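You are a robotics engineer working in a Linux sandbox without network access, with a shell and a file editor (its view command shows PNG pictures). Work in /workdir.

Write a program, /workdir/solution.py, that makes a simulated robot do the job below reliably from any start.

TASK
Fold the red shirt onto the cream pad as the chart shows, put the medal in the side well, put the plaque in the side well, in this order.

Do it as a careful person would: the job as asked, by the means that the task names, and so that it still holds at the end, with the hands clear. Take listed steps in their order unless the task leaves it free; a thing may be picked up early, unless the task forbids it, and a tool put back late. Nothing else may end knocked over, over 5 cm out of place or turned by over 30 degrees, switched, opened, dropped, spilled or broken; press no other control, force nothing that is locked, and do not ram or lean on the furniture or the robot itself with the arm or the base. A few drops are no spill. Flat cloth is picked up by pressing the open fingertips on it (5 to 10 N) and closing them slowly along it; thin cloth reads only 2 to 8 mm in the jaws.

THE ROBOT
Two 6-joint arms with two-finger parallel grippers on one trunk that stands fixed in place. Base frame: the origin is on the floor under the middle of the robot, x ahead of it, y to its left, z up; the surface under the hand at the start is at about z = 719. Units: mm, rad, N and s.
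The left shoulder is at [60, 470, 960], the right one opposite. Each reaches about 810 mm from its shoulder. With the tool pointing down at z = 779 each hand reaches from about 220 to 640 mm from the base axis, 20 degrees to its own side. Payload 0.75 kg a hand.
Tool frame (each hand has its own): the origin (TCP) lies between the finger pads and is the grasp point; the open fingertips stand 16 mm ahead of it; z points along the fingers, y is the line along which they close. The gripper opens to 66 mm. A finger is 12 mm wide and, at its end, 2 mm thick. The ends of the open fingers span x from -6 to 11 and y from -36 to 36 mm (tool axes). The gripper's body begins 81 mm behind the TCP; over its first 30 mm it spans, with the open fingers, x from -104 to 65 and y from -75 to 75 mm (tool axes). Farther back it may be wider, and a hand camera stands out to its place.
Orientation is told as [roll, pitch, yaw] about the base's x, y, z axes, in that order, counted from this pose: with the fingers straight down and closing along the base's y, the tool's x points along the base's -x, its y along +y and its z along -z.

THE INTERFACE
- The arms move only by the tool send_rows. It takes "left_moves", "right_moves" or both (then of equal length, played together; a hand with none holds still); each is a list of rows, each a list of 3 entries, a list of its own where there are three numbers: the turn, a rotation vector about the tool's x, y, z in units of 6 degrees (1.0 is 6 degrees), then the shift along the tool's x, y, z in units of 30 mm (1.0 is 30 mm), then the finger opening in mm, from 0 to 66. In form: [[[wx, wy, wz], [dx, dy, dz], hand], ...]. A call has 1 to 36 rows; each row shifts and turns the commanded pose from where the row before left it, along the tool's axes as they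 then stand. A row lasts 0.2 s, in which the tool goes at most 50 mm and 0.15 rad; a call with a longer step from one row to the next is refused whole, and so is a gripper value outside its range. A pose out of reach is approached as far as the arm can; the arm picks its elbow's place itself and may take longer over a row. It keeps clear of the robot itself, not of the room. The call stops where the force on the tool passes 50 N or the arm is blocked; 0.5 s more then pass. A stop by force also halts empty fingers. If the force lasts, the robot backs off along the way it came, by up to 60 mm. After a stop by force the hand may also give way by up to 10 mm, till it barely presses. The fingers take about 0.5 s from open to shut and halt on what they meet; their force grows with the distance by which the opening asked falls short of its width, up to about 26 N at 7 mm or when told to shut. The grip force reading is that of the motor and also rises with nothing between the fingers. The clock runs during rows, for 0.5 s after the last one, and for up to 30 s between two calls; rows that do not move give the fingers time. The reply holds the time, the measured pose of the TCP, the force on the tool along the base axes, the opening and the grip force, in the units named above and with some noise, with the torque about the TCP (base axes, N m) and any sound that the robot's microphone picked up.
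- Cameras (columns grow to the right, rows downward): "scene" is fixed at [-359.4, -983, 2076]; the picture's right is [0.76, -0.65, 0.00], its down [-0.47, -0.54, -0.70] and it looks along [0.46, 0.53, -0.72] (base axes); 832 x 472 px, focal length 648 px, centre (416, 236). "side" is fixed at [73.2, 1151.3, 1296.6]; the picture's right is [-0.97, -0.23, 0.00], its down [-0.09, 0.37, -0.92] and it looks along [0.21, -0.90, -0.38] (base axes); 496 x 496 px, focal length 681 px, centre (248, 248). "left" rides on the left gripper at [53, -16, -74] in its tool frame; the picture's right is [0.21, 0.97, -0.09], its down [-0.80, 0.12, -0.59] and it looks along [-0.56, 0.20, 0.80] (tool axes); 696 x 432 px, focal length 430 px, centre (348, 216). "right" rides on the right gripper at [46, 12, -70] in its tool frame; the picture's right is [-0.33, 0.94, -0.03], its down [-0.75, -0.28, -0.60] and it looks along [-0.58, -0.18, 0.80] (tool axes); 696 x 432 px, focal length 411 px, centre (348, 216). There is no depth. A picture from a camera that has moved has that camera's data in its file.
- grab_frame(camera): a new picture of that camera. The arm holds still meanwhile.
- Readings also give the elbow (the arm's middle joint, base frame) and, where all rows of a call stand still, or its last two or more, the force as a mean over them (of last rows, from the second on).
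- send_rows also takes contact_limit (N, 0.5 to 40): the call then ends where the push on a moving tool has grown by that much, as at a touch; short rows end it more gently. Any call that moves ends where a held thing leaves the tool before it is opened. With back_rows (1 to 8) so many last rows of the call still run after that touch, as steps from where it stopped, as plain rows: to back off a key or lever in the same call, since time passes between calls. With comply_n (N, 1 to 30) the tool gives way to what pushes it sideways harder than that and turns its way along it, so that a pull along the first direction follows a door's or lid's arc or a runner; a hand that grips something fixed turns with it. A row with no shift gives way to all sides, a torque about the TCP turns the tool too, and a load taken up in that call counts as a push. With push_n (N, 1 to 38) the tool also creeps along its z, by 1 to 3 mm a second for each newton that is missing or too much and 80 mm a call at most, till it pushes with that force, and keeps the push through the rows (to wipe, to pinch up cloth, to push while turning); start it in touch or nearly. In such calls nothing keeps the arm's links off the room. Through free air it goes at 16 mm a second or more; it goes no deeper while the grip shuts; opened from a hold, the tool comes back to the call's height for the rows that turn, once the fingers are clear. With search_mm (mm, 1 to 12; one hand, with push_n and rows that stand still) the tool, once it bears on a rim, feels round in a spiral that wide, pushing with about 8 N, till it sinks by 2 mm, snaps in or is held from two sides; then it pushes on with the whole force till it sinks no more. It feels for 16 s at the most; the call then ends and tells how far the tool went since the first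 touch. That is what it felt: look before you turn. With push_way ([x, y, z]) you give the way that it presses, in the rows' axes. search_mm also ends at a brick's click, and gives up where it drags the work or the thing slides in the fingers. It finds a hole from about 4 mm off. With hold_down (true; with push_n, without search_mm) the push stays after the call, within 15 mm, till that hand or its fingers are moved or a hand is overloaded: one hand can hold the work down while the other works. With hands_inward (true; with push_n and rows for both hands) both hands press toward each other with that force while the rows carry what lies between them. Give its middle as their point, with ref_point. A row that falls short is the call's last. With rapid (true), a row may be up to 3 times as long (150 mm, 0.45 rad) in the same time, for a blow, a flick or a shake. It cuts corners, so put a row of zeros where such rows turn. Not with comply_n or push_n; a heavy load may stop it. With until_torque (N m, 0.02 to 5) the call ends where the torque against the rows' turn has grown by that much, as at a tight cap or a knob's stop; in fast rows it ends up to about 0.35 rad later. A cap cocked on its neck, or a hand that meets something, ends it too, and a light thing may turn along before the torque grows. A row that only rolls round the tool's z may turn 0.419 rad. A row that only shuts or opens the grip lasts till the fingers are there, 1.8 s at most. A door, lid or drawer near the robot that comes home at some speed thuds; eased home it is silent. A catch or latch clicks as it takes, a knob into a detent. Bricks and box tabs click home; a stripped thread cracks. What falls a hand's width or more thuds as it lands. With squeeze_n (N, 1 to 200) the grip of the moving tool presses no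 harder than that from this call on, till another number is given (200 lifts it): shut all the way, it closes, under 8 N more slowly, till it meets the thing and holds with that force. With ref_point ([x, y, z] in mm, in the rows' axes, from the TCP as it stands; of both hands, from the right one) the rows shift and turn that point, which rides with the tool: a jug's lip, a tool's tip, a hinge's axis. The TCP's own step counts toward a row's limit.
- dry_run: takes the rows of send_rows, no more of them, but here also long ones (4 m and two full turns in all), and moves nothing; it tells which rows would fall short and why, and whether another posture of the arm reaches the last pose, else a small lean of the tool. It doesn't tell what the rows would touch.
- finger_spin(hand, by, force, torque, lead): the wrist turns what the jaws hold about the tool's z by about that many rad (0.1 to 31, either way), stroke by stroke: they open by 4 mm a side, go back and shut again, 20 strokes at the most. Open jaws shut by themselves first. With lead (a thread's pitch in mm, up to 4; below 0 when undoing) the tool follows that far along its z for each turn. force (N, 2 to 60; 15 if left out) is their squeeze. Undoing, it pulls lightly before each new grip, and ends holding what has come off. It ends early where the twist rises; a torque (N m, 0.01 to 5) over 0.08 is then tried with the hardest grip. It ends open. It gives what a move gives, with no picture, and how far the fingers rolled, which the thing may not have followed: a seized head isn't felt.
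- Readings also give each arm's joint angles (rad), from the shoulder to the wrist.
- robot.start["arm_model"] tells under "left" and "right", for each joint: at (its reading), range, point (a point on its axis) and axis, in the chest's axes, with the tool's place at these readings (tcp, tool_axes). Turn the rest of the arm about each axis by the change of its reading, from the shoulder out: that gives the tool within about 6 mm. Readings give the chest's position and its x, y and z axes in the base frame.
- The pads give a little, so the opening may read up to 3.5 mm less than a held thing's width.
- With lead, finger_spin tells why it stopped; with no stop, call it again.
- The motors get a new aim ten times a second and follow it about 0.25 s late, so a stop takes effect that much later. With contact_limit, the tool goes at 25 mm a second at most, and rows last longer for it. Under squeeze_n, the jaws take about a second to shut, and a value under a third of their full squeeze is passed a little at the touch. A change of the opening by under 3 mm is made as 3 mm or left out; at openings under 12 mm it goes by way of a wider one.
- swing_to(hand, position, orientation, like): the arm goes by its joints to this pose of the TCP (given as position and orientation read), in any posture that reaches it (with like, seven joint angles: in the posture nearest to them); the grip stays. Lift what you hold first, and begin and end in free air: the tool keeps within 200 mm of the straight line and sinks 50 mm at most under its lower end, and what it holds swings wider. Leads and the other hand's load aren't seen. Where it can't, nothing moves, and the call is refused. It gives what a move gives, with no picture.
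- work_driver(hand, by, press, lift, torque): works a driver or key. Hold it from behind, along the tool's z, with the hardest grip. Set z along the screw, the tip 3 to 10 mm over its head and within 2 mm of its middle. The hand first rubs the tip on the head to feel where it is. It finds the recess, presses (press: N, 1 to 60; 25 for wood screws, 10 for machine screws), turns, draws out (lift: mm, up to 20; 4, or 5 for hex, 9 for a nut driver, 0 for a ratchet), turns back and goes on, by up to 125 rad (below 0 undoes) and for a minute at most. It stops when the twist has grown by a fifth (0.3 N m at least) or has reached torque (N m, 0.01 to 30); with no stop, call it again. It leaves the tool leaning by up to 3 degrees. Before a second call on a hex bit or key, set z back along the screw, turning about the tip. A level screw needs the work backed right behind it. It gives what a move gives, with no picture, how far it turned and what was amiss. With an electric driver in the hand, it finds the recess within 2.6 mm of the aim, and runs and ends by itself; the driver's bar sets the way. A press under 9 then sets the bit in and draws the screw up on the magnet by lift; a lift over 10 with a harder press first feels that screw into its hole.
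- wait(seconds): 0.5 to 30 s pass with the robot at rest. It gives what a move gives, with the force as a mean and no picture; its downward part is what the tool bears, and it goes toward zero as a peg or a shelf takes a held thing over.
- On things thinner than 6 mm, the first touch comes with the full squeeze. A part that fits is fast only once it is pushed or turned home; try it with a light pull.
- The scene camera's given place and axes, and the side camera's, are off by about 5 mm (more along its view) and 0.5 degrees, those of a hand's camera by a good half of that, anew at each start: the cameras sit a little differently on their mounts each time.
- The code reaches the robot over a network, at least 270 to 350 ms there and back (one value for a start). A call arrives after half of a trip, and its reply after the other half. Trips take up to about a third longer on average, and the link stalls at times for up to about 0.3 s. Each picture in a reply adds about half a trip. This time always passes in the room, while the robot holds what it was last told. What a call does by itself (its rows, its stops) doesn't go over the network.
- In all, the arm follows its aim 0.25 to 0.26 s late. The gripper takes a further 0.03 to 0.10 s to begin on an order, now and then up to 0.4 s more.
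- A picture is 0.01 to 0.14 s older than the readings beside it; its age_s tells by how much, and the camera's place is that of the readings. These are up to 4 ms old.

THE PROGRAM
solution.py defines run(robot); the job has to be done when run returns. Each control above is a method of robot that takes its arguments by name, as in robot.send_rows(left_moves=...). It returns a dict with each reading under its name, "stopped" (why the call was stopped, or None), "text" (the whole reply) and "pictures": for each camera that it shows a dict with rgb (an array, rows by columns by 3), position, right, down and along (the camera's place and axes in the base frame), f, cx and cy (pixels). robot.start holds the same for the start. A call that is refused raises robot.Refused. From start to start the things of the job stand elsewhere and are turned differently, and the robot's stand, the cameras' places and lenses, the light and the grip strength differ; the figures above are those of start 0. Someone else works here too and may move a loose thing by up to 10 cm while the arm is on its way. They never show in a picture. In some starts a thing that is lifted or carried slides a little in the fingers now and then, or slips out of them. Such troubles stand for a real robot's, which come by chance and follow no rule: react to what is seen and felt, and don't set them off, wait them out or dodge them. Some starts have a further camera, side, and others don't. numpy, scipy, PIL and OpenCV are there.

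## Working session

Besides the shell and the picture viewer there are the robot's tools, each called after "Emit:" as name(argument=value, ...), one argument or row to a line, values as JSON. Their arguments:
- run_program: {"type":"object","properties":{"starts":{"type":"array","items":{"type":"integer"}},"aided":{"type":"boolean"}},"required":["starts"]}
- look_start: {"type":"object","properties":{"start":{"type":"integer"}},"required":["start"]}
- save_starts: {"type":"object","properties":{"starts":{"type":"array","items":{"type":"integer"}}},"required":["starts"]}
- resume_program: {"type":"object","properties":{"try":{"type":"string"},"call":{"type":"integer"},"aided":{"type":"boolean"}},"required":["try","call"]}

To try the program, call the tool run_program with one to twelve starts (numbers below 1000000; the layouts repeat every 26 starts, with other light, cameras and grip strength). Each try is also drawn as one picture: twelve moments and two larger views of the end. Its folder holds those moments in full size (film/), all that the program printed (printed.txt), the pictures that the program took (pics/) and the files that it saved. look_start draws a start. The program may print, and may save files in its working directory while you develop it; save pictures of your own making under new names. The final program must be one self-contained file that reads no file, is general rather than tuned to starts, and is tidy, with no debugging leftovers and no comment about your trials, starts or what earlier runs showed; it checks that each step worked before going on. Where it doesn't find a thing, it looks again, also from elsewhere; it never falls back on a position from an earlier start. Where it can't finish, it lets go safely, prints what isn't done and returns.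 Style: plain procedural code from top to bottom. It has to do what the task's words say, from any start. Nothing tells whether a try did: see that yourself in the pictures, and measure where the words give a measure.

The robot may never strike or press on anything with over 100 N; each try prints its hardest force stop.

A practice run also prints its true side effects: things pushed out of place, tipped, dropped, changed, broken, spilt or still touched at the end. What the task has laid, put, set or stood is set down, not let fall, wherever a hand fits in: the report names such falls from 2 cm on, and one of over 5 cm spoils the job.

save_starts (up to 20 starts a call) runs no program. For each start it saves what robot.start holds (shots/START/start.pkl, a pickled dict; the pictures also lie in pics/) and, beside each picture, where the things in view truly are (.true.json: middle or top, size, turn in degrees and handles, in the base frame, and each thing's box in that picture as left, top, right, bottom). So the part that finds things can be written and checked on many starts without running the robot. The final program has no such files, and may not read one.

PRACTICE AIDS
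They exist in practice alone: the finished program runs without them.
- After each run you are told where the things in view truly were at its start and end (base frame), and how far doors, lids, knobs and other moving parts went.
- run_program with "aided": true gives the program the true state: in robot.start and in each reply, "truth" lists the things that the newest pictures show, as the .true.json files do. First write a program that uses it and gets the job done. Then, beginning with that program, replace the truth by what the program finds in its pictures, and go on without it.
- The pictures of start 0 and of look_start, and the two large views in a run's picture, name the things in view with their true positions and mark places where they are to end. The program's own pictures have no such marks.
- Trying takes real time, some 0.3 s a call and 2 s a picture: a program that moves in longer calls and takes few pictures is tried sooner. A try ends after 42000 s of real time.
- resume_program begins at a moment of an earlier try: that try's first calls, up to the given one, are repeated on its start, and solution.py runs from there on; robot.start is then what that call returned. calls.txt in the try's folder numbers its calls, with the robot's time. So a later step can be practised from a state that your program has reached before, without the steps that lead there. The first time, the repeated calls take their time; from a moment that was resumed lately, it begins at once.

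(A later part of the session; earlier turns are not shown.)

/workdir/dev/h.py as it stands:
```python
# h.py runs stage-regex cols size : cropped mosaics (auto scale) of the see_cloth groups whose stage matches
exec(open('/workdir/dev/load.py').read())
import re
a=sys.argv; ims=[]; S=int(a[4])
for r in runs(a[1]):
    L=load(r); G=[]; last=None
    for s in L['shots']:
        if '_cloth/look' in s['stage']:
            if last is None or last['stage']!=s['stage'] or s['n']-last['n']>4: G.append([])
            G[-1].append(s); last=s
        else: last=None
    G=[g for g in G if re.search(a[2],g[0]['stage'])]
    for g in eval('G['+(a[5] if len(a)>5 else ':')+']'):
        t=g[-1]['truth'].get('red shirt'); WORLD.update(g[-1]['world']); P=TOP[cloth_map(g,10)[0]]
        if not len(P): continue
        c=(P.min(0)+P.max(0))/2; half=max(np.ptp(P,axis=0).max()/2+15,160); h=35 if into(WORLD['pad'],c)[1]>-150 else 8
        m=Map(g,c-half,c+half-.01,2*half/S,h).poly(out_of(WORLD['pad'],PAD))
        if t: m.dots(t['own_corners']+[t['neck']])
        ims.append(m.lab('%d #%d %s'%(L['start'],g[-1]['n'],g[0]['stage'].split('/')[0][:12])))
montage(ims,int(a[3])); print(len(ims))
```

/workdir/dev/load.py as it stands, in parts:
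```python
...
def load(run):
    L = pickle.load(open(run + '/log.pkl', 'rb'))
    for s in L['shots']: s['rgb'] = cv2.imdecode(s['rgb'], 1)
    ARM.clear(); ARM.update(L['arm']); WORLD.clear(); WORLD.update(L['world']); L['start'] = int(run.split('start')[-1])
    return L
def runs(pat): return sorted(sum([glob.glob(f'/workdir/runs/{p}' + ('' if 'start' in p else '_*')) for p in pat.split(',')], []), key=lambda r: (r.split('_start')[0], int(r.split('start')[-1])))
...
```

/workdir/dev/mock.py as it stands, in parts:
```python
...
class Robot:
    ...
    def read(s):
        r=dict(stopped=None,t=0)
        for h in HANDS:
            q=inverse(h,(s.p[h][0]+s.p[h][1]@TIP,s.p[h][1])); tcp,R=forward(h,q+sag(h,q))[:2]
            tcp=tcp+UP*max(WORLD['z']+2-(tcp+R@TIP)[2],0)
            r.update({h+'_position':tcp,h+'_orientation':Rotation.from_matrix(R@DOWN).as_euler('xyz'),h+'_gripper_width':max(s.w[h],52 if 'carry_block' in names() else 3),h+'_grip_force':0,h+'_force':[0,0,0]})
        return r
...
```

```bash
cd /workdir && cat > dev/u.py <<'EOF'
exec(open('/workdir/dev/load.py').read())
import re
rows=[]
for r in runs(sys.argv[1]):
    T=open(r+'/out.txt').read()
    if 'onpad' not in T: continue
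    m=re.findall(r'\nhem ([-\d.]+) back ([-\d.]+) height ([-\d.]+) held (\[\[.*?\]\]) (\[\[.*\]\])',T)[-1]
    end,back,h=map(float,m[:3]); held=np.array(eval(m[3])); t1=np.array(eval(m[4]))
    last=lambda k,i=-1: np.array(eval(re.findall('\n'+k+r' .*?(\[\[.*\]\])',T)[i]))
    t0=last('half'); t2=last('square',0); t3=last('packet'); t4=last('onpad')
    size=[float(v) for v in re.findall(r'\nhalf \[.*?\] \[(.*?)\]',T)[-1].split()]
    nh=lambda t:t[4,0]-t[:2,0].mean(); ny=lambda t:t[4,1]-t[:2,1].mean()
    rows.append([int(r.split('start')[-1]),size[0],nh(t0),held[:,0].mean()-t0[4,0],held[0,0]-held[1,0],h,t1[:2,0].mean()-end,t1[:2,0].mean()-t0[:2,0].mean(),nh(t2),nh(t3),nh(t4),ny(t0),ny(t1),ny(t2),ny(t3),ny(t4)])
R=np.array(rows); print(*['%6s'%n for n in 'start L NH0 g-N gl-gr h hem-e slid NH2 NH3 NH4 Ny0 Ny1 Ny2 Ny3 Ny4'.split()])
for row in R[R[:,5].argsort()]: print(*['%6d'%v for v in row])
print(*['%6d'%v for v in R.mean(0)]); print(*['%6.1f'%v for v in R.std(0)]); print(*['%6.2f'%v for v in np.corrcoef(R.T)[10]])
EOF
cat dev/load.py; python3 dev/u.py '05[456]'
```

```text
import glob, pickle, sys, time, json
for f in sorted(glob.glob('/workdir/src/*.py')): exec(compile(open(f).read(), f, 'exec'))
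np.set_printoptions(precision=1, suppress=True, linewidth=200)
def load(run):
    L = pickle.load(open(run + '/log.pkl', 'rb'))
    for s in L['shots']: s['rgb'] = cv2.imdecode(s['rgb'], 1)
    ARM.clear(); ARM.update(L['arm']); WORLD.clear(); WORLD.update(L['world']); L['start'] = int(run.split('start')[-1])
    return L
def runs(pat): return sorted(sum([glob.glob(f'/workdir/runs/{p}' + ('' if 'start' in p else '_*')) for p in pat.split(',')], []), key=lambda r: (r.split('_start')[0], int(r.split('start')[-1])))
def label(im, t): cv2.putText(im, str(t), (4, 16), 0, 0.55, (0, 255, 255), 2, cv2.LINE_AA); return im
def montage(ims, c, name='/workdir/tmp/m.png'):
    ims = list(ims)
    while len(ims) % c: ims.append(0 * ims[0])
    cv2.imwrite(name, np.vstack([np.hstack(ims[i:i + c]) for i in range(0, len(ims), c)])[:, :, ::-1])
def loadcal(r):
    L=load(r); A,W=pickle.load(open(r+'/cal.pkl','rb')); ARM.update(A); WORLD.update(W); return L
class Map:
    def __init__(s,shots,lo,hi,step,height=0):
        s.P=grid(lo,hi,step); s.hi=s.P[-1,-1]; s.step=step; a=0; w=1e-6
        for sh in shots:
            k=from_above(sh,ARM[sh['hand']]['clear'].astype(np.float32),s.P,height)[...,None]
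            a=a+k*from_above(sh,(sh['rgb']/ARM[sh['hand']]['cast']).astype(np.float32),s.P,height); w=w+k
        s.im=(255*np.clip(a/w/200,0,1)**.8).astype(np.uint8)[::-1,::-1].copy()
    def px(s,p): return np.round((s.hi-np.asarray(p,float)[...,:2])/s.step)[...,::-1].astype(np.int32)
    def poly(s,p,c=(0,255,255),closed=True): cv2.polylines(s.im,[s.px(p).reshape(-1,1,2).copy()],closed,c,1,cv2.LINE_AA); return s
    def dots(s,ps,c=(0,255,0),r=2):
        for p in s.px(np.atleast_2d(ps)): cv2.circle(s.im,tuple(int(v) for v in p),r,c,-1)
        return s
    def lab(s,t): return label(s.im,t)
def groups(L,pat):
    import re
    G=[]; last=None
    for s in L['shots']:
        if '_cloth/look' in s['stage']:
            if last is None or last['stage']!=s['stage'] or s['n']-last['n']>4: G.append([])
            G[-1].append(s); last=s
        else: last=None
    return [g for g in G if re.search(pat,g[0]['stage'])]
def tc(g):
    t=g[-1]['truth']['red shirt']; return np.array(t['own_corners']+[t['neck']])[:,:2]
 start      L    NH0    g-N  gl-gr      h  hem-e   slid    NH2    NH3    NH4    Ny0    Ny1    Ny2    Ny3    Ny4
   365    414   -410     26      5     85     19   -114     -7     -3    -10    -28    -33    -50    -58    -29
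   366    415   -418     20     19     85     14   -139    -45    -42      3      0     -2    -19    -20      3
   360    415   -411     11      1     85     11    -86      7      7      1      2     -2    -21    -21     -3
   384    414   -406     19     12     85      4   -127     -3     -5      0     24     14     -6    -10     11
   359    413   -411     12     19     89     14   -119    -32      9     10    -11    -14    -32    -27     -7
   393    422   -418      6      3     91     23    -85      9      9     -1     -1     12     -6     -7     16
   369    418   -417     18      8     93     17   -123     -7    -10    -15      0     -5    -24    -26      1
   358    424   -418     27      9     93      5   -132     21     18     10     12      8     -3     -8      1
   367    425   -419      9      7     94     14    -98     10     13      1     -5     -3    -26    -25      9
   374    417   -417     22     24     96     18   -150     -8     -5     -9    -39    -30    -38    -39    -17
   347    422   -420     13     21     97      9   -152     11     12     10    -26    -39    -62    -65    -52
   312    420   -422     19     21     99      6   -143    -64    -68    -20    -26    -37    -61    -61    -25
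   355    421   -419     14     21     99      5   -221     -7     19     14    -10    -23    -38    -30    -18
   388    423   -418     17     21    103     16   -151    -23    -24    -29    -14    -24    -31    -33     -3
   341    417   -416      3     -5    104     15    -94     11      9      2      8      3    -24    -24     -1
   371    423   -422     13     20    113     13   -162     -7    -10    -16     -9    -22    -32    -34    -10
   380    418   -422     20     19    114     -3   -164      9      9      9    -16    -29    -39    -38    -16
   342    427   -422     14     13    119     12   -148    -15    -16    -23    -11    -18    -33    -34     -8
   378    425   -424     16     21    130     10   -155    -30     11     -2    -14    -58    -71    -75    -46
   349    420   -420     16     19    130     15   -144    -46    -14     -9    -22    -34    -55    -51    -37
   376    427   -424     12     16    131     22   -141    -13    -13    -27    -15    -26    -21    -26      9
   344    425   -419     15     15    132      7   -179     10      9     10    -27    -36    -39    -40    -19
   377    420   -421     15      9    136     13   -150      8      2     -6     -1     -8    -14    -22     -1
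   362    418   -412      4     -6    137      6   -166    -11    -10    -23     11     -1    -35    -41    -22
   363    420   -417     15     13    106     12   -139     -9     -3     -4     -9    -17    -32    -34    -11
  17.7    4.2    4.6    5.9    8.5   17.9    6.2   30.4   21.1   19.8   12.9   14.9   18.4   17.5   17.3   17.5
 -0.05  -0.22   0.16   0.08   0.05  -0.33  -0.41  -0.02   0.40   0.63   1.00   0.11   0.11   0.07   0.16  -0.08
```

```bash
cd /workdir && cat src/a_arm.py src/b_cam.py
```

```text
"""Fold the red shirt onto the pad of the shadow box, then put the medal and the plaque in its side well.

Lengths are in mm, angles in rad. A pose is (fingertip position, tool axes, finger opening).
A frame is (x, y, angle) on the table. The shirt's own frame has u across the body and v from hem to collar.
"""
import itertools
import re

import cv2
import numpy as np
from scipy import ndimage
from scipy.optimize import least_squares
from scipy.spatial import cKDTree
from scipy.spatial.transform import Rotation

HANDS = ('left', 'right')
SIDE = {'left': 1.0, 'right': -1.0}
QUARTER = np.pi / 2
UP = np.array([0.0, 0.0, 1.0])
DOWN = np.diag([-1.0, 1.0, -1.0])
TIP = np.array([2.5, 0.0, 16.0])
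TABLE_Z = 719.0   # nominal; the calibration measures it
DECK = np.array([170.0, 835.0])   # x and z of the front edge of the deck that the arms stand on
LIMITS = np.array([[-3.0, -1.8, 0.58, -1.6, 0.1, -3.04], [3.0, 1.215, 3.1, 1.6, 2.19, 3.04]])   # the joints' usable ranges
SPARE = np.array([0.06, 0.05, 0.1, 0.3, 0.15, 0.12])   # kept free at their ends when planning
FRICTION = np.radians([0.21, 0.72, 0.5, 0.15, 0.12, 0.4])   # by how much each joint trails its command
SAG = np.radians([0, 0.15, 0.125, 0.65, 0.6, 0])            # give of each joint per N m
HAND_BALLS = np.array([[0, 0, 0, 30], [0, 0, -50, 50], [0, 38, -97, 40], [0, -38, -97, 40], [-65, 0, -100, 45],
                       [35, 0, -95, 35], [0, 0, -150, 50], [0, 0, -200, 50]], float)
HAND_CORNERS = np.array([[x, side * y, z] for x, y, z in ((0, 40, 0), (22, 75, -97), (-25, 75, -97), (65, 35, -80),
                                                          (-106, 25, -105)) for side in (1, -1)], float)

STATE = {}   # the robot and its latest readings
ARM = {}     # for each hand: its command, its aim and its calibration
WORLD = {}   # what has been measured of the table and the things on it


class Trouble(Exception):
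    """A step did not work."""


class Moved(Trouble):
    """A thing is no longer where it was seen."""


# ---------------------------------------------------------------- geometry

def rot(vector):
    return cv2.Rodrigues(np.array(vector, float))[0]


def rotvec(matrix):
    return Rotation.from_matrix(matrix).as_rotvec()


def unit(vector):
    return np.asarray(vector, float) / max(np.linalg.norm(vector), 1e-9)


def wrap(angle, period=2 * np.pi):
    return (angle + period / 2) % period - period / 2


def heading(vector):
    return np.arctan2(vector[1], vector[0])


def turned(points, angle):
    c, s = np.cos(angle), np.sin(angle)
    return np.asarray(points, float)[..., :2] @ np.array([[c, s], [-s, c]])


def out_of(frame, points):
    """Points given in a frame, as base x, y."""
    return turned(points, frame[2]) + frame[:2]


def into(frame, points):
    """Base points, as seen in a frame."""
    return turned(np.asarray(points, float)[..., :2] - frame[:2], -frame[2])


def over(xy, height=0.0):
    return np.array([xy[0], xy[1], WORLD['z'] + height])


# ---------------------------------------------------------------- arm model

def shoulder(hand):
    return np.array([60.0, 470.0 * SIDE[hand], 960.0])


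def bearing(hand, point):
    return heading(np.asarray(point)[:2] - shoulder(hand)[:2])


def reach(hand, points):
    return np.linalg.norm(np.asarray(points)[..., :2] - shoulder(hand)[:2], axis=-1)


def forward(hand, q):
    """TCP, tool axes, joint axes and joint places at these joint angles."""
    base, R = shoulder(hand), rot([0, 0, q[0]])
    axes = [UP, R[:, 1], R[:, 1]]
    elbow = base + R @ rot([0, q[1], 0]) @ [60, 0, 300]
    R = R @ rot([0, q[1] + q[2], 0])
    wrist = elbow + 300 * R[:, 2]
    axes.append(R[:, 2])
    R = R @ rot([0, 0, q[3]])
    axes.append(R[:, 1])
    R = R @ rot([0, q[4], 0]) @ rot([0, 0, q[5]])
    axes.append(R[:, 2])
    return wrist + 200 * R[:, 2], R, np.array(axes), np.array([base, base, elbow, wrist, wrist, wrist])


def inverse(hand, pose):
    """Joint angles for a pose."""
    R = pose[1]
    wrist = pose[0] - R @ TIP - 200 * R[:, 2] - shoulder(hand)
    swing_angle, radius, distance = heading(wrist), np.hypot(*wrist[:2]), np.linalg.norm(wrist)
    upper = np.arctan2(radius, wrist[2]) - np.arccos(min((3600 + distance ** 2) / (611.88 * distance), 1))
    fore = np.arctan2(radius - 305.94 * np.sin(upper), wrist[2] - 305.94 * np.cos(upper))
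    M = (rot([0, 0, swing_angle]) @ rot([0, fore, 0])).T @ R
    return np.array([swing_angle, upper - 0.1974, fore - upper + 0.1974, np.arctan2(M[1, 2], M[0, 2]),
                     np.arccos(np.clip(M[2, 2], -1, 1)), np.arctan2(M[2, 1], -M[2, 0])])


def pose_at(hand, q):
    tcp, R = forward(hand, q)[:2]
    return tcp + R @ TIP, R


def sag(hand, q):
    _, R, axes, places = forward(hand, q)
    links = [((places[1] + places[2]) / 2, 0.8), ((places[2] + places[3]) / 2, 0.75), (places[3] + 80 * R[:, 2], 1.0)]
    return SAG * [sum(mass * np.cross(centre - places[k], -9.81e-3 * UP) @ axes[k]
                      for centre, mass in links[min(max(k - 1, 0), 2):]) for k in range(6)]


def arm_gap(angles):
    """Least distance between the two arms, modelled as balls."""
    balls = []
    for hand in HANDS:
        tcp, R, _, places = forward(hand, angles[hand])
        balls.append(np.vstack([np.c_[tcp + HAND_BALLS[:, :3] @ R.T, HAND_BALLS[:, 3]],
                                np.c_[np.linspace(places[2], places[3], 6)[:5], [45.0] * 5]]))
    a, b = balls
    return (np.linalg.norm(a[:, None, :3] - b[None, :, :3], axis=2) - a[:, None, 3] - b[None, :, 3]).min()


def tool_axes(yaw, tilt=0.0, toward=0.0):
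    """Fingers down, closing across the direction yaw, and then tilted to point toward a direction."""
    return rot(np.array([np.sin(toward), -np.cos(toward), 0]) * tilt) @ rot([0, 0, yaw]) @ DOWN


def yaw_of(pose):
    z = pose[1][:, 2]
    upright = rot(unit(np.cross(z, -UP)) * np.arccos(np.clip(-z[2], -1, 1))) @ pose[1] @ DOWN
    return heading(upright[:, 0])


def deck_gap(pose):
    return ((pose[0] + HAND_CORNERS @ pose[1].T)[:, ::2] - DECK).max(1).min()


def feasible(hand, pose, spare=1.0):
    q = inverse(hand, pose)
    return bool(np.all(np.minimum(q - LIMITS[0], LIMITS[1] - q) > spare * SPARE)) and deck_gap(pose) > 15 * spare


def within_reach(hand, pose, spare=1.0):
    """The pose, with the tool leaning as far as the deck and the arm need, or else drawn toward the shoulder."""
    def misfit(q):
        point, R = pose_at(hand, q)
        return np.r_[(point - pose[0]) * [1, 1, 3], 8 * rotvec(R.T @ pose[1]), 3 * min(deck_gap((point, R)) - 16 * spare, 0)]

    if feasible(hand, pose, spare):
        return pose
    low, high = LIMITS[0] + spare * SPARE, LIMITS[1] - spare * SPARE
    q = least_squares(misfit, np.clip(inverse(hand, pose), low, high), bounds=(low, high), ftol=1e-4, max_nfev=60).x
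    return *pose_at(hand, q), pose[2]


def at(hand, xy, height, yaw, opening=0.0, lean=0.2):
    """Pose at a height over the table."""
    way = bearing(hand, xy)
    yaw = way + np.clip(wrap(yaw - way), -2.85, 2.85)
    return within_reach(hand, (over(xy, height), tool_axes(yaw, lean, way), opening))


def level(hand, xy, yaw, opening, slack=0.8, lean=0.15):
    """Pose with both fingertips on the table, its yaw as near to the wish as the reach allows."""
    options = sorted(itertools.product(np.arange(-0.6, 0.95, 0.04), np.arange(-1.1, 1.11, 0.1)),
                     key=lambda option: abs(option[0] - lean) + 0.3 * abs(option[1]) + 9 * max(abs(option[1]) - slack, 0))
    way = bearing(hand, xy)
    for short, (tilt, turn) in itertools.product(range(0, 50, 7), options):
        outward = np.sign(np.cos(yaw + turn - way))
        pose = over(xy - turned([short, 0], way)), tool_axes(yaw + turn, outward * tilt, yaw + turn), opening
        if feasible(hand, pose):
            return pose
    raise Trouble('a place to grip is out of reach')


def raised(pose, height, opening=None):
    return pose[0] + height * UP, pose[1], pose[2] if opening is None else opening


# ---------------------------------------------------------------- moving

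def read_pose(hand):
    readings = STATE['readings']
    R = Rotation.from_euler('xyz', readings[hand + '_orientation']).as_matrix() @ DOWN
    return np.array(readings[hand + '_position'], float) + R @ TIP, R


def true_pose(hand):
    return pose_at(hand, inverse(hand, read_pose(hand)) + ARM[hand]['error'][:6])


def other(hand):
    return HANDS[hand == 'left']


def width(hand):
    return STATE['readings'][hand + '_gripper_width']


def aim(hand):
    return ARM[hand]['aim']


def synchronise(hand, opening):
    """Take the command and the aim from where the arm stands."""
    q = inverse(hand, read_pose(hand))
    ARM[hand].update(command=forward(hand, q - sag(hand, q))[:2], aim=(*true_pose(hand), opening), play=np.zeros(6),
                     trim=np.zeros(3))


def trim(hands):
    """Make up, till the next swing, for how far the free hands rest off their aims."""
    for hand in hands:
        ARM[hand]['trim'] = ARM[hand]['trim'] + aim(hand)[0] - true_pose(hand)[0]


def step_to(hand, pose):
    """Turn and shift of the command that lead the fingertips on to a pose despite sag and friction."""
    arm, pose = ARM[hand], within_reach(hand, pose, 0.5)
    play = np.clip(arm['play'] + (inverse(hand, pose) - inverse(hand, arm['aim'])) / 0.004, -1, 1)
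    q = inverse(hand, (pose[0] + arm['trim'], pose[1]))
    tcp, R = forward(hand, np.clip(q - arm['error'][:6] - sag(hand, q) + FRICTION * play, *LIMITS))[:2]
    last_tcp, last_R = arm['command']
    arm.update(command=(tcp, R), aim=pose, play=play)
    return rotvec(last_R.T @ R), last_R.T @ (tcp - last_tcp)


def send(rows, **options):
    """Play rows, and return how many were played before one fell short."""
    robot = STATE['robot']
    rapid = any(np.linalg.norm(turn) > 1.41 or np.linalg.norm(shift) > 1.65 for hand in rows for turn, shift, _ in rows[hand])
    try:
        reply = STATE['readings'] = robot.send_rows(**{hand + '_moves': rows[hand] for hand in rows}, **options, rapid=rapid)
    except robot.Refused as refusal:
        reply = {'stopped': f'refused: {refusal}'}
    short = re.search(r'row (\d+)', ' '.join(str(reply[key]) for key in reply if 'out of reach' in key))
    if reply['stopped'] or short:
        for hand in rows:
            synchronise(hand, 0.0 if STATE['readings'][hand + '_grip_force'] > 5 else np.clip(width(hand), 0, 66))
    if reply['stopped']:
        raise Trouble(f'a move was {reply["stopped"]}')
    return int(short.group(1)) - 1 if short else np.inf


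def follow(paths, **options):
    """Play equally long paths of poses, one for each hand that moves. Poses that fall short on the way are skipped."""
    stations, done = list(zip(*paths.values())), 0
    while done < len(stations):
        rows, reached = {hand: [] for hand in paths}, []
        while done < len(stations) and len(reached) <= 28:
            steps = {hand: step_to(hand, pose) for hand, pose in zip(paths, stations[done])}
            count = 1 + int(max(max(np.linalg.norm(turn) / 0.44, np.linalg.norm(shift) / 145) for turn, shift in steps.values()))
            for hand, (turn, shift) in steps.items():
                rows[hand] += [[(turn / count / np.radians(6)).tolist(), (shift @ rot(turn * k / count) / count / 30).tolist(),
                                float(aim(hand)[2])] for k in range(count)]
            done += 1
            reached += [done] * count
        played = send(rows, **options)
        if played < len(reached):
            done = reached[played]
            miss = max(np.linalg.norm(aim(hand)[0] - path[-1][0]) for hand, path in paths.items())
            if done == len(stations) and miss > 25:
                raise Trouble('a move fell short')


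def lines(stations, step):
    """Paths along straight lines through stations, each a pose for every hand that moves."""
    paths = {hand: [aim(hand)] for hand in stations[0]}
    for station in stations:
        legs = {hand: (paths[hand][-1], pose[0] - paths[hand][-1][0], rotvec(paths[hand][-1][1].T @ pose[1]))
                for hand, pose in station.items()}
        count = int(np.ceil(max(max(np.linalg.norm(shift) / step, np.linalg.norm(turn[:2]) / 0.12, abs(turn[2]) / 0.25,
                                    1e-3) for _, shift, turn in legs.values())))
        for hand, (start, shift, turn) in legs.items():
            paths[hand] += [(start[0] + shift * t, start[1] @ rot(turn * t), station[hand][2])
                            for t in np.arange(1, count + 1) / count]
    return {hand: path[1:] for hand, path in paths.items()}


def move(*stations, step=35.0, **options):
    follow(lines(stations, step), **options)


def rest(hand):
    return np.array([330, 420 * SIDE[hand], 1000.0]), tool_axes(-0.2 * SIDE[hand]), aim(hand)[2]


def swing(goals):
    """Go through free air by the joints, in an order that keeps the arms apart."""
    def clearance(legs):
        now, gaps = {hand: inverse(hand, aim(hand)) for hand in HANDS}, []
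        for leg in legs:
            then = {**now, **{hand: inverse(hand, pose) for hand, pose in leg.items()}}
            gaps += [arm_gap({hand: now[hand] + (then[hand] - now[hand]) * t for hand in HANDS})
                     for t in np.linspace(0, 1, 15)]
            now = then
        return min(min(gaps) - min(30, gaps[0] - 3, gaps[-1] - 3 if len(goals) == 2 else 30), 0)

    singly = [{hand: pose} for hand, pose in goals.items()]
    orders = [[goals], singly, singly[::-1]]
    empty = [hand for hand in HANDS if aim(hand)[2] > 0 or width(hand) < 0.4]
    orders += [[{hand: rest(hand)}] + legs for hand in empty for legs in (singly, singly[::-1])]
    orders += [[{hand: rest(hand) for hand in empty}, goals]] if empty else []
    for leg in next((legs for legs in orders if clearance(legs) == 0), None) or max(orders, key=clearance):
        ends = {hand: (inverse(hand, aim(hand)), inverse(hand, pose)) for hand, pose in leg.items()}
        count = 1 + int(max(np.max(np.abs(b - a) / [0.12, 0.12, 0.12, 0.2, 0.2, 0.3]) for a, b in ends.values()))
        paths = {hand: [] for hand in leg}
        for hand, (a, b) in ends.items():
            floor, ARM[hand]['trim'] = min(aim(hand)[0][2], leg[hand][0][2]), np.zeros(3)
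            for t in np.arange(1, count + 1) / count:
                point, R = pose_at(hand, a + (b - a) * t)
                paths[hand].append((point + max(floor - point[2], 0) * UP, R, leg[hand][2]))
        follow(paths)


def touch_down(poses, press):
    """Lower the fingertips till they bear on what lies under them, and return poses that press that much deeper."""
    move({hand: raised(pose, 75) for hand, pose in poses.items()}, {hand: raised(pose, 28) for hand, pose in poses.items()})
    trim(poses)
    move({hand: raised(pose, 8) for hand, pose in poses.items()},
         {hand: raised(pose, 8 * abs(pose[1][2, 0]) - 3) for hand, pose in poses.items()})
    for _ in range(4):
        free = {hand: raised(aim(hand), -5) for hand in poses if true_pose(hand)[0][2] - aim(hand)[0][2] < 2.5}
        if not free:
            break
        move(free)
    return {hand: raised(pose, true_pose(hand)[0][2] - pose[0][2] - press) for hand, pose in poses.items()}


def shove(hand, start, end, yaw, turn, height, opening=66.0):
    """Press the fingertips on a thing and slide it along. Near the deck they point toward the robot."""
    def pose(share, z):
        xy = start + (end - start) * share
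        inward = np.interp(xy[0] - DECK[0], [20, 100], [0.65, 0])
        return within_reach(hand, (np.r_[xy, z], tool_axes(yaw + turn * share, inward, np.pi), opening))

    first = pose(0, WORLD['z'] + height)
    swing({hand: raised(first, 100), other(hand): rest(other(hand))})
    pressed = touch_down({hand: first}, 4.0)[hand]
    move(*[{hand: pose(share, pressed[0][2])} for share in np.linspace(0, 1, 5)], step=25)
    move({hand: raised(aim(hand), 100)})


# ---------------------------------------------------------------- cameras

SRGB_TOE = 14.0   # added to a pixel's value, it makes a colour cast a plain factor


def camera_axes(picture):
    return np.array([picture['right'], picture['down'], picture['along']], float).T


def begin(robot):
    STATE.update(robot=robot, readings=robot.start)
    WORLD.clear()
    WORLD['z'] = TABLE_Z
    for hand in HANDS:
        picture = robot.start['pictures'].get(hand) or robot.grab_frame(camera=hand)['pictures'][hand]
        point, R = read_pose(hand)
        ARM[hand] = dict(error=np.zeros(12), mount=(R.T @ (picture['position'] - point), R.T @ camera_axes(picture)))
        synchronise(hand, 66.0)


def photograph(hand):
    """A picture from a hand's camera, with the joint angles as they were read."""
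    shot = dict(STATE['robot'].grab_frame(camera=hand)['pictures'][hand], hand=hand)
    offset, axes = ARM[hand]['mount']
    R = Rotation.from_matrix(camera_axes(shot) @ axes.T).as_matrix()
    shot['q'] = inverse(hand, (shot['position'] - R @ offset, R))
    return shot


def viewpoint(hand, xy, distance, wide=None):
    """Pose that shows a place between the fingers, from as straight above as the arm allows.

    wide is the direction along which the picture's long side should lie.
    """
    offset, axes = ARM[hand]['mount']
    ray, way, roll = unit(axes @ [0, -0.12, 1]), bearing(hand, xy), inverse(hand, aim(hand))[5]
    for tilt in np.arange(0, 1.2, 0.06):
        sight, options = tool_axes(0, tilt, way)[:, 2], []
        for yaw in np.arange(-3.1, 3.1, 0.15):
            R = tool_axes(way + yaw)
            R = rot(unit(np.cross(R @ ray, sight)) * np.arccos(R @ ray @ sight)) @ R
            pose = over(xy) - sight * distance - R @ offset, R, 66.0
            q = inverse(hand, pose)
            askew = 0 if wide is None else abs(wrap(heading(R @ axes[:, 0]) - wide, np.pi))
            if feasible(hand, pose) and askew < 0.2 + tilt:
                options.append((askew + 0.05 * abs(q[5] - roll), pose))
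        if options:
            return min(options, key=lambda option: option[0])[1]
    raise Trouble('a place cannot be looked at')


def hover(hand, pose, height):
    """The pose, open and drawn up so that the camera shows where its fingertips were."""
    ray = pose[1] @ ARM[hand]['mount'][1] @ [0, -0.3, 1]
    point = pose[0] + height * np.r_[ray[:2] / min(ray[2], -0.7), 1]
    return within_reach(hand, (np.maximum(point, [DECK[0] + 60, -np.inf, 0]), pose[1], 66.0))
```

```bash
cd /workdir && cat src/c_cal.py src/d_see.py
```

```text
def camera_of(shot, error=None):
    """Place and axes of the camera that took a shot, corrected by the calibration."""
    hand = shot['hand']
    error = ARM[hand]['error'] if error is None else error
    point, R = pose_at(hand, shot['q'] + error[:6])
    offset, axes = ARM[hand]['mount']
    return point + R @ (offset + error[9:]), R @ rot(error[6:9]) @ axes


def to_pixels(shot, points, camera=None):
    place, axes = camera or camera_of(shot)
    seen = (points - place) @ axes
    return seen[..., :2] / np.maximum(seen[..., 2:], 1e-3) * shot['f'] + [shot['cx'] - 0.5, shot['cy'] - 0.5]


def to_plane(shot, pixels, z, camera=None):
    place, axes = camera or camera_of(shot)
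    rays = np.c_[(pixels - [shot['cx'] - 0.5, shot['cy'] - 0.5]) / shot['f'], np.ones(len(pixels))] @ axes.T
    return place[:2] + rays[:, :2] * (z - place[2]) / np.minimum(rays[:, 2:], -1e-3)


def grid(low, high, step=1.0):
    return np.stack(np.meshgrid(np.arange(low[0], high[0], step), np.arange(low[1], high[1], step), indexing='ij'), -1)


def from_above(shot, image, places, height=0.0):
    """An image of a shot, laid out over a grid of places at a height over the table."""
    points = np.concatenate([places, np.full(places.shape[:-1] + (1,), WORLD['z'] + height)], -1)
    return cv2.remap(image, np.clip(to_pixels(shot, points), -9, 9999).astype(np.float32), None, cv2.INTER_LINEAR)


def colours(shot):
    """Redness, blueness and brightness of every pixel."""
    balanced = np.maximum((shot['rgb'] + SRGB_TOE) / ARM[shot['hand']]['cast'] - SRGB_TOE, 0).astype(np.float32)
    red, green, blue = cv2.split(cv2.GaussianBlur(balanced, (0, 0), 0.9) + 4)
    return np.log(red / green), np.log(blue / green), np.maximum(np.maximum(red, green), blue)


def is_cloth(shot):
    redness, blueness, brightness = colours(shot)
    return (redness > 0.42) & (redness + 0.4 * blueness > 0.36) & (brightness > 16)


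def is_wood(shot):
    redness, blueness, brightness = colours(shot)
    return (redness + 0.4 * blueness < 0.3) & (redness - blueness > 0.11) & (brightness > 30)


def is_black(shot):
    redness, blueness, brightness = colours(shot)
    return (redness - blueness < 0.15) & (brightness < 0.6 * np.percentile(brightness[ARM[shot['hand']]['clear']], 75))


def disc(size):
    return cv2.getStructuringElement(cv2.MORPH_ELLIPSE, (size, size))


def opened(mask, size):
    return cv2.morphologyEx(mask.astype(np.uint8), cv2.MORPH_OPEN, disc(size)) > 0


def grown(mask, size):
    return cv2.dilate(mask.astype(np.uint8), disc(size)) > 0


def blobs(mask, least=1):
    """The connected parts of a mask, the largest first."""
    _, labels, stats, _ = cv2.connectedComponentsWithStats(mask.astype(np.uint8))
    return [labels == k for k in np.argsort(-stats[:, 4]) if k and stats[k, 4] >= least]


# ---------------------------------------------------------------- calibration

FINGER_CORNERS = np.array([[6.0, -33.5, 0.0], [6.0, 33.5, 0.0]])   # of the open fingers, from the fingertip point
ERROR_SIZES = np.r_[np.radians([0.8, 0.8, 0.8, 3, 3, 3, 0.3, 0.3, 0.3]), 3, 3, 3]   # joints, camera turn, camera place
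PATCH = 12   # half the side of a patch of wood grain, in grid cells


def study_fingers(hand, shots):
    """Note what the open fingers hide and the colour cast on their grey; return their corners in the picture."""
    pictures = [cv2.GaussianBlur(shot['rgb'], (0, 0), 0.9) for shot in shots]
    brightest = np.max(pictures, axis=(0, 3))
    fingers = opened(brightest < 0.5 * (np.percentile(brightest, 12) + np.percentile(brightest, 50)), 3)
    grey = np.mean(pictures, axis=0)[~grown(~fingers, 11)].mean(axis=0) + SRGB_TOE
    ARM[hand].update(cast=grey / grey[1], clear=~grown(fingers, 7))
    pixels = np.argwhere(fingers)[:, ::-1]
    expected = to_pixels(shots[0], FINGER_CORNERS, ARM[hand]['mount'])
    corners = []
    for corner, opposite in (expected, expected[::-1]):
        near = pixels[np.linalg.norm(pixels - corner, axis=1) < 60]
        if not len(near):
            raise Trouble(f'the {hand} fingers are not seen')
        corners.append(near[np.argmax(near @ ([0, -1] + 0.5 * unit(opposite - corner)))])
    return np.array(corners, float)


def wood_grain(shot, places):
    """The grain of the table in a shot, seen from above, and where a whole patch of it is in view."""
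    step = places[1, 0, 0] - places[0, 0, 0]
    blur = 0.6 * step * shot['f'] / (shot['position'][2] - WORLD['z'])
    grey = cv2.GaussianBlur(cv2.cvtColor(shot['rgb'], cv2.COLOR_RGB2GRAY).astype(np.float32), (0, 0), blur)
    wood = ~grown(opened(~is_wood(shot), 5), 9) & ARM[shot['hand']]['clear']
    beside_box = abs(into(WORLD['pad'], places)[..., 1]) > 225
    wood = ((from_above(shot, wood.astype(np.float32), places) > 0.99) & beside_box).astype(np.float32)
    grain = np.log(from_above(shot, grey, places) + 8)
    grain -= cv2.GaussianBlur(grain * wood, (0, 0), 3.5) / (cv2.GaussianBlur(wood, (0, 0), 3.5) + 1e-6)
    return np.clip(grain * wood, -0.06, 0.06), cv2.blur(wood, (2 * PATCH, 2 * PATCH)) > 0.93


def match_grain(first, second, search):
    """Grid cells that show the same patches of wood in two shots."""
    (a, whole_a), (b, whole_b) = first, second
    margin = PATCH + search
    a, b = np.pad(a, margin), np.pad(b, margin)
    cells = cv2.goodFeaturesToTrack(a, 60, 1e-4, PATCH, mask=np.pad(whole_a & whole_b, margin).astype(np.uint8), blockSize=15)
    pairs = []
    for column, row in [] if cells is None else cells[:, 0].astype(int):
        likeness = cv2.matchTemplate(b[row - margin:row + margin + 1, column - margin:column + margin + 1],
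                                     a[row - PATCH:row + PATCH + 1, column - PATCH:column + PATCH + 1], cv2.TM_CCOEFF_NORMED)
        i, j = np.unravel_index(likeness.argmax(), likeness.shape)
        if likeness[i, j] > 0.45 and min(i, j) > 0 and max(i, j) < 2 * search:
            before, peak, after = np.array([likeness[i - 1:i + 2, j], likeness[i, j - 1:j + 2]]).T
            shift = np.array([i, j]) - search + (after - before) / (4 * peak - 2 * before - 2 * after + 1e-6)
            pairs.append(np.array([[0, 0], shift]) + [row - margin, column - margin])
    if len(pairs) < 6:
        return None
    pairs = np.array(pairs)
    agree = cv2.estimateAffine2D(pairs[:, 0].copy(), pairs[:, 1].copy(), ransacReprojThreshold=1.5)[1].ravel() > 0
    return pairs[agree] if agree.sum() >= max(6, 0.4 * len(pairs)) else None


def calibrate(shots, corners, step, search):
    """Fit joint offsets, camera mounts and table height so that all shots agree on the grain of the table."""
    places = grid((120, -680), (880, 900), step)
    grains, matches = [wood_grain(shot, places) for shot in shots], {}
    for pair in itertools.combinations(range(len(shots)), 2):
        cells = match_grain(grains[pair[0]], grains[pair[1]], int(search / step))
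        if cells is not None:
            matches[pair] = [to_pixels(shots[k], np.c_[spots, np.full(len(spots), WORLD['z'])])
                             for k, spots in zip(pair, cells.swapaxes(0, 1) * step + places[0, 0])]
    if len(matches) < 8:
        raise Trouble('too little grain was found on the table')

    def errors(values):
        return dict(zip(HANDS, values[:24].reshape(2, 12) * ERROR_SIZES))

    def misfit(values, softness):
        error, z = errors(values), TABLE_Z + 8 * values[24]
        cameras = [camera_of(shot, error[shot['hand']]) for shot in shots]
        gaps = np.concatenate([to_plane(shots[i], a, z, cameras[i]) - to_plane(shots[j], b, z, cameras[j])
                               for (i, j), (a, b) in matches.items()]).ravel()
        parts = [0.7 * gaps / (1 + (gaps / softness) ** 2) ** 0.35, values]
        for hand, shot in zip(HANDS, shots):
            offset, axes = ARM[hand]['mount']
            mount = offset + error[hand][9:], rot(error[hand][6:9]) @ axes
            parts.append((to_pixels(shot, FINGER_CORNERS, mount) - corners[hand]).ravel() / 1.5)
        return np.concatenate(parts)

    values = np.r_[ARM['left']['error'] / ERROR_SIZES, ARM['right']['error'] / ERROR_SIZES, (WORLD['z'] - TABLE_Z) / 8]
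    for softness in (search / 8, 1.0):
        values = least_squares(misfit, values, args=(softness,), max_nfev=25, xtol=1e-4).x
    for hand, error in errors(values).items():
        read = inverse(hand, aim(hand)) - ARM[hand]['error'][:6]
        ARM[hand].update(error=error, aim=(*pose_at(hand, read + error[:6]), aim(hand)[2]))
    WORLD['z'] = TABLE_Z + 8 * values[24]


# ---------------------------------------------------------------- finding things

def rectangle(x0, x1, y0, y1):
    return np.array([[x0, y0], [x1, y0], [x1, y1], [x0, y1]], float)


PAD = rectangle(-119.5, 119.5, -106, 106)   # the box, in the frame of its pad
BOX = rectangle(-130, 130, -202, 117)
AROUND_BOX = rectangle(-150, 150, -235, 150)
WELL_Y, WELL_FLOOR, PAD_TOP, RIM = -153.0, 6.0, 18.0, 32.0
FACES = {'medal': (52, 52), 'plaque': (46, 63)}   # the medal's blue case and the plaque's gold plate
TOP = grid((120, -680), (920, 900), 2)             # the places of a cloth map


def votes(shots, test, places, height=0.0):
    """For each place, how many shots show it passing the test and how many show it failing."""
    yes, no = np.zeros((2,) + places.shape[:2], np.float32)
    for shot in shots:
        passed, clear = test(shot), ARM[shot['hand']]['clear']
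        yes += from_above(shot, (passed & clear).astype(np.float32), places, height)
        no += from_above(shot, (~passed & clear).astype(np.float32), places, height)
    return yes, no


def evidence(shots, test, places, height=0.0):
    yes, no = votes(shots, test, places, height)
    return (yes - no) / np.maximum(yes + no, 1)


def best_frame(places, parts, angles):
    """The frame in which polygons cover the most of their maps, and the area covered; parts are (map, polygon)."""
    step = places[1, 0, 0] - places[0, 0, 0]
    half = int(max(np.linalg.norm(polygon, axis=1).max() for _, polygon in parts) / step) + 2
    around = grid((-half, -half), (half + 1, half + 1)) * step
    best = None, -np.inf
    for angle in angles:
        score = sum(cv2.filter2D(image.astype(np.float32), -1, np.clip(depth(turned(polygon, angle), around) / step + 0.5, 0, 1),
                                 borderType=cv2.BORDER_CONSTANT) for image, polygon in parts) * step ** 2
        if score.max() > best[1]:
            best = np.r_[places.reshape(-1, 2)[score.argmax()], angle], score.max()
    return best


def depth(polygon, points):
    """How far points lie inside a convex polygon whose corners run anticlockwise."""
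    sides = np.roll(polygon, -1, axis=0) - polygon
    inward = turned(sides, QUARTER) / np.linalg.norm(sides, axis=1)[:, None]
    return (np.asarray(points)[..., :2] @ inward.T - (polygon * inward).sum(1)).min(-1)


def find_box(shots):
    """Roughly the frame of the pad, from the black rim and well round it, and whether they are clearly seen."""
    places = grid((100, -100), (850, 900), 4)
    black = evidence(shots, is_black, places, RIM - 5)
    parts = [(1.5 * black, BOX), (-1.3 * black, PAD), (-0.5 * black, AROUND_BOX)]
    frame, area = best_frame(places, parts, np.arange(-0.8, 0.8, 0.03))
    STATE['score'] = area  #DEV
    return frame, area > 30000


def find_table(shots):
    """The frame of the table's near right corner."""
    places = grid((0, -850), (900, 900), 3)
    yes, no = votes(shots, lambda shot: is_wood(shot) | is_cloth(shot), places)
    top = np.where(depth(BOX, into(WORLD['pad'], places)) > -12, 0, np.clip(yes - 1.5 * no, -1, 1))

    def edge(along, weights):
        order = np.argsort(-along)
        gain = np.cumsum(weights[order])
        return gain.max(), along[order][gain.argmax()]

    front = (top != 0) & (abs(into(WORLD['pad'], places) - [-150, -280]) < [250, 560]).all(-1)
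    _, near, angle = max((*edge(turned(places[front], -angle)[:, 0], top[front]), angle) for angle in np.arange(-0.5, 0.5, 0.005))
    along = turned(places, -angle)
    band = abs(along[..., 0] - near - 200) < 170
    return np.r_[turned([near, edge(along[band][:, 1], top[band])[1]], angle), angle]


def look(hand, xy, distance, wide=None):
    """A picture of a place, with the other hand out of the way."""
    goals = {hand: viewpoint(hand, xy, distance, wide)}
    if np.linalg.norm(aim(other(hand))[0] - rest(other(hand))[0]) > 30:
        goals[other(hand)] = rest(other(hand))
    swing(goals)
    return photograph(hand)


def fit_box(shots, frame):
    """The pad's frame, refined by the outline of the box."""
    outline = []
    for shot in shots:
        black = cv2.GaussianBlur(is_black(shot).astype(np.float32), (0, 0), 1.2)
        border = (abs(black - 0.5) < 0.25) & ARM[shot['hand']]['clear'] & ~grown(is_cloth(shot), 9)
        pixels, inward = np.argwhere(border)[:, ::-1], np.dstack(np.gradient(black))[border][:, ::-1]
        foot, top, within = (to_plane(shot, pixels + step * inward, WORLD['z'] + z) for step, z in ((0, 0), (0, RIM), (4, RIM)))
        outer = depth(BOX, into(frame, within)) > depth(BOX, into(frame, top)) + 0.5
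        outline.append([foot[outer], top[outer]])
    outline = np.concatenate(outline, axis=1)
    for softness in (5.0, 1.5):
        frame = least_squares(lambda guess: depth(BOX, into(guess, outline)).max(0), frame, loss='arctan', f_scale=softness,
                              x_scale=[1, 1, 0.005]).x
    STATE['inliers'] = (abs(depth(BOX, into(frame, outline)).max(0)) < 3).sum()  #DEV
    return frame


def see_box():
    """Measure anew where the box stands."""
    for aside in (0, 0, 130, -130, 0):
        pad = WORLD['pad']
        shots = [look('left', out_of(pad, [0, y + aside]), 480, pad[2]) for y in (-130, 30)]
        frame, clear = find_box(shots)
        if clear:
            WORLD['pad'] = fit_box(shots, frame)
            if np.linalg.norm(frame[:2] - pad[:2]) < 40:
                return
    raise Trouble('the box is not seen')


def find_block(shot, name, near, radius):
    """Frame of the medal or the plaque, its x along the longer side, or None if it is not near this place."""
    redness, blueness, brightness = colours(shot)
    feature = np.clip(blueness - redness, -0.5, 0.4) if name == 'medal' else np.log(brightness) - redness - blueness / 2
    feature[~ARM[shot['hand']]['clear'] | grown(is_cloth(shot) & (brightness > 70), 3)] = np.nan
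    around = grid((-radius - 45, -radius - 45), (radius + 45, radius + 45))
    best = 0.13, None
    for angle in np.arange(0, QUARTER if name == 'medal' else np.pi, 0.035):
        places = out_of(np.r_[near[:2], angle], around)
        image = from_above(shot, feature, places, 11 if name == 'medal' else 17)
        slopes = [np.nan_to_num(np.clip(np.roll(image, -2, k) - np.roll(image, 2, k), -0.5, 0.5)) for k in (0, 1)]
        free = depth(rectangle(15, 480, 15, 1100), into(WORLD['table'], places)) > 0
        for scale in np.arange(0.9, 1.13, 0.04):
            short, long = np.round(np.array(FACES[name]) * scale / 2).astype(int)
            ends, sides = cv2.blur(slopes[0], (2 * short - 3, 1)), cv2.blur(slopes[1], (1, 2 * long - 3))
            edges = np.array([np.roll(ends, long, 0), -np.roll(ends, -long, 0),
                              np.roll(sides, short, 1), -np.roll(sides, -short, 1)])
            score = (0.8 * edges.min(0) + 0.2 * edges.mean(0)) * free
            if score.max() > best[0]:
                best = score.max(), np.r_[places.reshape(-1, 2)[score.argmax()], angle]
    STATE['score'] = best[0]  #DEV
    return best[1]


def cloth_map(shots, height):
    """The places of TOP that the shirt covers, and those along its outline that no shot shows."""
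    yes, no = votes(shots, is_cloth, TOP, height)
    parts = blobs(opened((yes > 0.8 * no + 0.1) & (into(WORLD['table'], TOP)[..., 0] < 560), 3), 300)
    cloth = ndimage.binary_fill_holes(parts[0]) if parts else np.zeros(yes.shape, bool)
    return cloth, grown(cloth, 5) & ~cloth & (yes + no < 0.5)


def shoot_cloth(xy, wide, height, distance):
    """As many pictures as it takes to see all of the shirt's outline."""
    shots, elsewhere = [], [out_of(WORLD['table'], [200, y]) for y in (250, 900, 520)]
    for _ in range(6):
        shots.append(look('left' if xy[1] > 0 else 'right', xy, distance, wide))
        cloth, hidden = cloth_map(shots, height)
        if not cloth.any():
            if not elsewhere:
                raise Trouble('the shirt is not seen')
            xy = elsewhere.pop()
        elif blobs(hidden, 25):
            gap = TOP[blobs(hidden)[0]]
            xy, wide = gap[np.linalg.norm(gap - TOP[cloth].mean(0), axis=1).argsort()[len(gap) * 3 // 4]], None
        else:
            break
    return shots


def see_cloth(xy, wide=None, height=6.0, distance=450):
    return cloth_map(shoot_cloth(xy, wide, height, distance), height)[0]


def covered(cloth, points):
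    cells = np.round((np.asarray(points) - TOP[0, 0]) / 2).astype(int)
    return cloth[tuple(np.moveaxis(np.clip(cells, 0, np.array(cloth.shape) - 1), -1, 0))]


def outmost(points, direction):
    """The middle of the points that lie farthest in a direction."""
    along = turned(points, -direction)[:, 0]
    return points[along > along.max() - 3].mean(0)


def profile(points):
    """The least and the greatest x of the points, lane by lane."""
    lanes = np.round((points[:, 1] - points[:, 1].min()) / 6).astype(int)
    return [extreme(points[:, 0], lanes, np.unique(lanes)) for extreme in (ndimage.minimum, ndimage.maximum)]


def fit_rectangle(cloth, angle):
    """Frame and size of the folded shirt, its x being the axis nearest to the angle."""
    points = TOP[cloth]

    def sides(turn):
        local = turned(points, -turn)
        found = profile(local) + profile(local[:, ::-1])
        return [np.median(side) for side in found], sum(np.minimum(abs(side - np.median(side)), 15).sum() for side in found)

    angle = min(angle + np.arange(-0.78, 0.78, 0.01), key=lambda turn: sides(turn)[1])
    x0, x1, y0, y1 = sides(angle)[0]
    return np.r_[turned([(x0 + x1) / 2, (y0 + y1) / 2], angle), angle], np.array([x1 - x0, y1 - y0])


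def survey():
    """Photograph the table from both hands, high and low and at many turns of the wrists, and measure it."""
    shots = []
    for left, right, wide in (((430, 430), (380, -430), QUARTER), ((430, 280), (400, -80), QUARTER),
                              ((420, 60), (420, -280), 0)):
        swing({'left': viewpoint('left', left, 520, wide), 'right': viewpoint('right', right, 520, wide)})
        shots += [photograph(hand) for hand in HANDS]
    high = list(shots)
    for left, right in (((400, 60, 150, -1.9), (560, -280, 130, 1.9)), ((600, 120, 130, -1.2), (380, -200, 150, 0.9)),
                        ((540, 40, 130, -0.3), (500, -330, 110, -0.4)), ((440, 170, 150, 1.0), (520, -90, 150, -1.4))):
        swing({hand: at(hand, place[:2], *place[2:], 66.0) for hand, place in zip(HANDS, (left, right))})
        shots += [photograph(hand) for hand in HANDS]
    corners = {hand: study_fingers(hand, shots[k::2]) for k, hand in enumerate(HANDS)}
    for step, search in ((2, 90), (1.5, 15)):
        WORLD['pad'], clear = find_box(high[::2])
        calibrate(shots, corners, step, search)
    if clear:
        WORLD['pad'] = fit_box(high[::2], WORLD['pad'])
    else:
        see_box()
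    WORLD['table'] = find_table(high)
```

```bash
cd /workdir && cat src/e_blocks.py; cat dev/final.sh; cat dev/ed.py
```

```text
# ---------------------------------------------------------------- the medal and the plaque

GRIP_HEIGHT = 6.0   # of the fingertips over a block's underside


def table_edge(y):
    """The x of the table's near edge."""
    table = WORLD['table']
    return table[0] - (y - table[1]) * np.tan(table[2])


def box_edge(x):
    """The y of the box's right side."""
    corner = out_of(WORLD['pad'], BOX[0])
    return corner[1] + (x - corner[0]) * np.tan(WORLD['pad'][2])


def seek_block(name):
    """Look for a block where it was last, and then all over the table."""
    places = [WORLD[name][:2]] if name in WORLD else []
    places += list(out_of(WORLD['table'], [[140, 210], [260, 210], [100, 100], [300, 90], [120, 380], [300, 400], [150, 600]]))
    for xy in places:
        frame = find_block(look('left' if xy[1] > -60 else 'right', xy, 430), name, xy, 150)
        if frame is not None:
            WORLD[name] = frame
            return frame
    raise Trouble(f'the {name} is not seen')


def block_poses(hand, name, frame, goal):
    """Poses to take a block and to set it down level at the goal frame, as upright as both places allow, or None."""
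    turns = np.arange(0, 6, QUARTER if name == 'medal' else np.pi)
    for tilt in sorted(np.arange(-0.8, 0.81, 0.05), key=abs):
        options = []
        for turn, end_turn in itertools.product(turns, (QUARTER, -QUARTER) if name == 'medal' else turns):
            poses = [(over(place, GRIP_HEIGHT), tool_axes(place[2] + more, tilt, place[2] + more), 66.0)
                     for place, more in ((frame, turn), (goal, end_turn))]
            if all(feasible(hand, pose) for pose in poses):
                options.append((sum(inverse(hand, pose)[5] ** 2 for pose in poses), poses))
        if options:
            return min(options, key=lambda option: option[0])[1]
    return None


def draw_near(hand, name):
    """Slide a block that no level grip reaches to where the arm works best."""
    xy = np.maximum(WORLD[name][:2], [DECK[0] + 11, -np.inf])
    places = out_of(WORLD['table'], grid((70, 70), (400, 700), 10)).reshape(-1, 2)
    places = places[(places[:, 0] > 290) & (reach(hand, places) < 570) & (places[:, 1] < box_edge(places[:, 0]) - 90)]
    goal = places[np.linalg.norm(places - xy, axis=1).argmin()]
    shove(hand, xy, goal, bearing(hand, xy) if xy[0] > DECK[0] + 100 else 0.0, 0.0, 17.0, 24.0)
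    WORLD[name] = np.r_[goal, WORLD[name][2]]


def carry_block(hand, name, goal):
    """Try once to take a block and set it down at the goal frame. It is carried low, so that it cannot fall far."""
    poses = block_poses(hand, name, WORLD[name], goal)
    if poses is None:
        return draw_near(hand, name)
    grip = poses[0]
    swing({hand: hover(hand, grip, 110), other(hand): rest(other(hand))})
    frame = find_block(photograph(hand), name, WORLD[name], 25)
    if frame is None or abs(wrap(frame[2] - WORLD[name][2], QUARTER)) > 0.3:
        return
    WORLD[name], poses = frame, block_poses(hand, name, frame, goal)
    if poses is None:
        return draw_near(hand, name)
    take, put = poses
    take, put = raised(take, WELL_FLOOR * in_well(frame)), raised(put, WELL_FLOOR * in_well(goal), 0.0)
    if np.linalg.norm(rotvec(take[1].T @ grip[1])) > 0.5:
        swing({hand: raised(take, 95)})
    move({hand: raised(take, 55)}, {hand: raised(take, 35)})
    trim([hand])
    held = 66.0
    try:
        move({hand: take}, step=20)
        move({hand: raised(take, 0, 0.0)}, squeeze_n=20)
        held = width(hand)
        if held > 40:
            ends = [inverse(hand, pose) for pose in (take, put)]
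            shares = np.linspace(0, 1, 4 + int(max(np.linalg.norm(put[0] - take[0]) / 25, abs(ends[1] - ends[0]).max() / 0.2)))
            points = [take[0] + (put[0] - take[0]) * share for share in shares]
            lifts = np.interp(depth(BOX, into(WORLD['pad'], points)), [-125, -75], [14, RIM + 10])
            move(*[{hand: (over(point, GRIP_HEIGHT + lift), pose_at(hand, ends[0] + (ends[1] - ends[0]) * share)[1], 0.0)}
                   for point, lift, share in zip(points, lifts, shares)])
            trim([hand])
            move({hand: raised(put, -3)}, step=12)
    except Trouble as trouble:
        print(f'Carrying the {name}: {trouble}')
    WORLD[name] = np.r_[true_pose(hand)[0][:2], goal[2]]
    move({hand: raised(aim(hand), 0, min(held + 8, 66.0) if in_well(WORLD[name]) else 66.0)}, squeeze_n=200)
    move({hand: raised(aim(hand), 100)})


def park_blocks():
    """Set the medal and the plaque at the end of the table, to make room for the shirt."""
    table = WORLD['table']
    first = max(55, (270 - out_of(table, [0, 52])[0]) / np.cos(table[2]))
    for k, name in enumerate(FACES):
        goal = np.r_[out_of(table, [first + 105 * k, 52]), table[2] + QUARTER * (name == 'medal')]
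        for _ in range(6):
            if into(table, seek_block(name))[1] < 85:
                break
            carry_block('right', name, goal)


def in_well(xy):
    return bool(np.all(abs(into(WORLD['pad'], xy) - [0, WELL_Y]) < [100, 20]))


def put_in_well(name, along):
    """Bring a block into the left hand's reach, and then into the well."""
    for _ in range(8):
        frame = seek_block(name)
        if in_well(frame):
            return
        if reach('left', frame) > 650:
            goal = np.array([max(table_edge(0) + 65, 300), 0, 0])
            carry_block('right', name, goal)
        else:
            see_box()
            carry_block('left', name, np.r_[out_of(WORLD['pad'], [along, WELL_Y]), WORLD['pad'][2]])
    raise Trouble(f'the {name} could not be put in the well')
cd /workdir; cat src/*.py | grep -v '#DEV$' > solution.py; python3 -m py_compile solution.py; grep -n "say(\|V('\|truth" solution.py; wc -l solution.py; awk 'length>130' solution.py | wc -l
class Ed:
    def __init__(s,name): s.p='/workdir/src/'+name+'.py' if '/' not in name else '/workdir/'+name; s.s=open(s.p).read()
    def __enter__(s): return s
    def __exit__(s,e,*a):
        if e is None: open(s.p,'w').write(s.s.rstrip('\n')+'\n')
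    def rep(s,a,b):
        assert a in s.s,a; s.s=s.s.replace(a,b)
    def span(s,name):
        i=s.s.index('\ndef '+name+'(')+1; j=s.s.find('\n\n\n',i); return i,(j if j>0 else len(s.s))
    def fn(s,name,text):
        i,j=s.span(name); s.s=s.s[:i]+text.strip('\n')+s.s[j:] if text else s.s[:i]+s.s[j+3:]
    def after(s,name,text):
        i,j=s.span(name); s.s=s.s[:j].rstrip('\n')+'\n\n\n'+text.strip('\n')+s.s[j:]
    def cut(s,a,b,text):
        i=s.s.index(a); j=s.s.index(b,i); s.s=s.s[:i]+text+s.s[j:]
```

```bash
cd /workdir && python3 dev/h.py 056_start388,056_start376,055_start342,056_start380 'fold_in_half|bring_to_box|smooth' 5 280
```

```text
22
```

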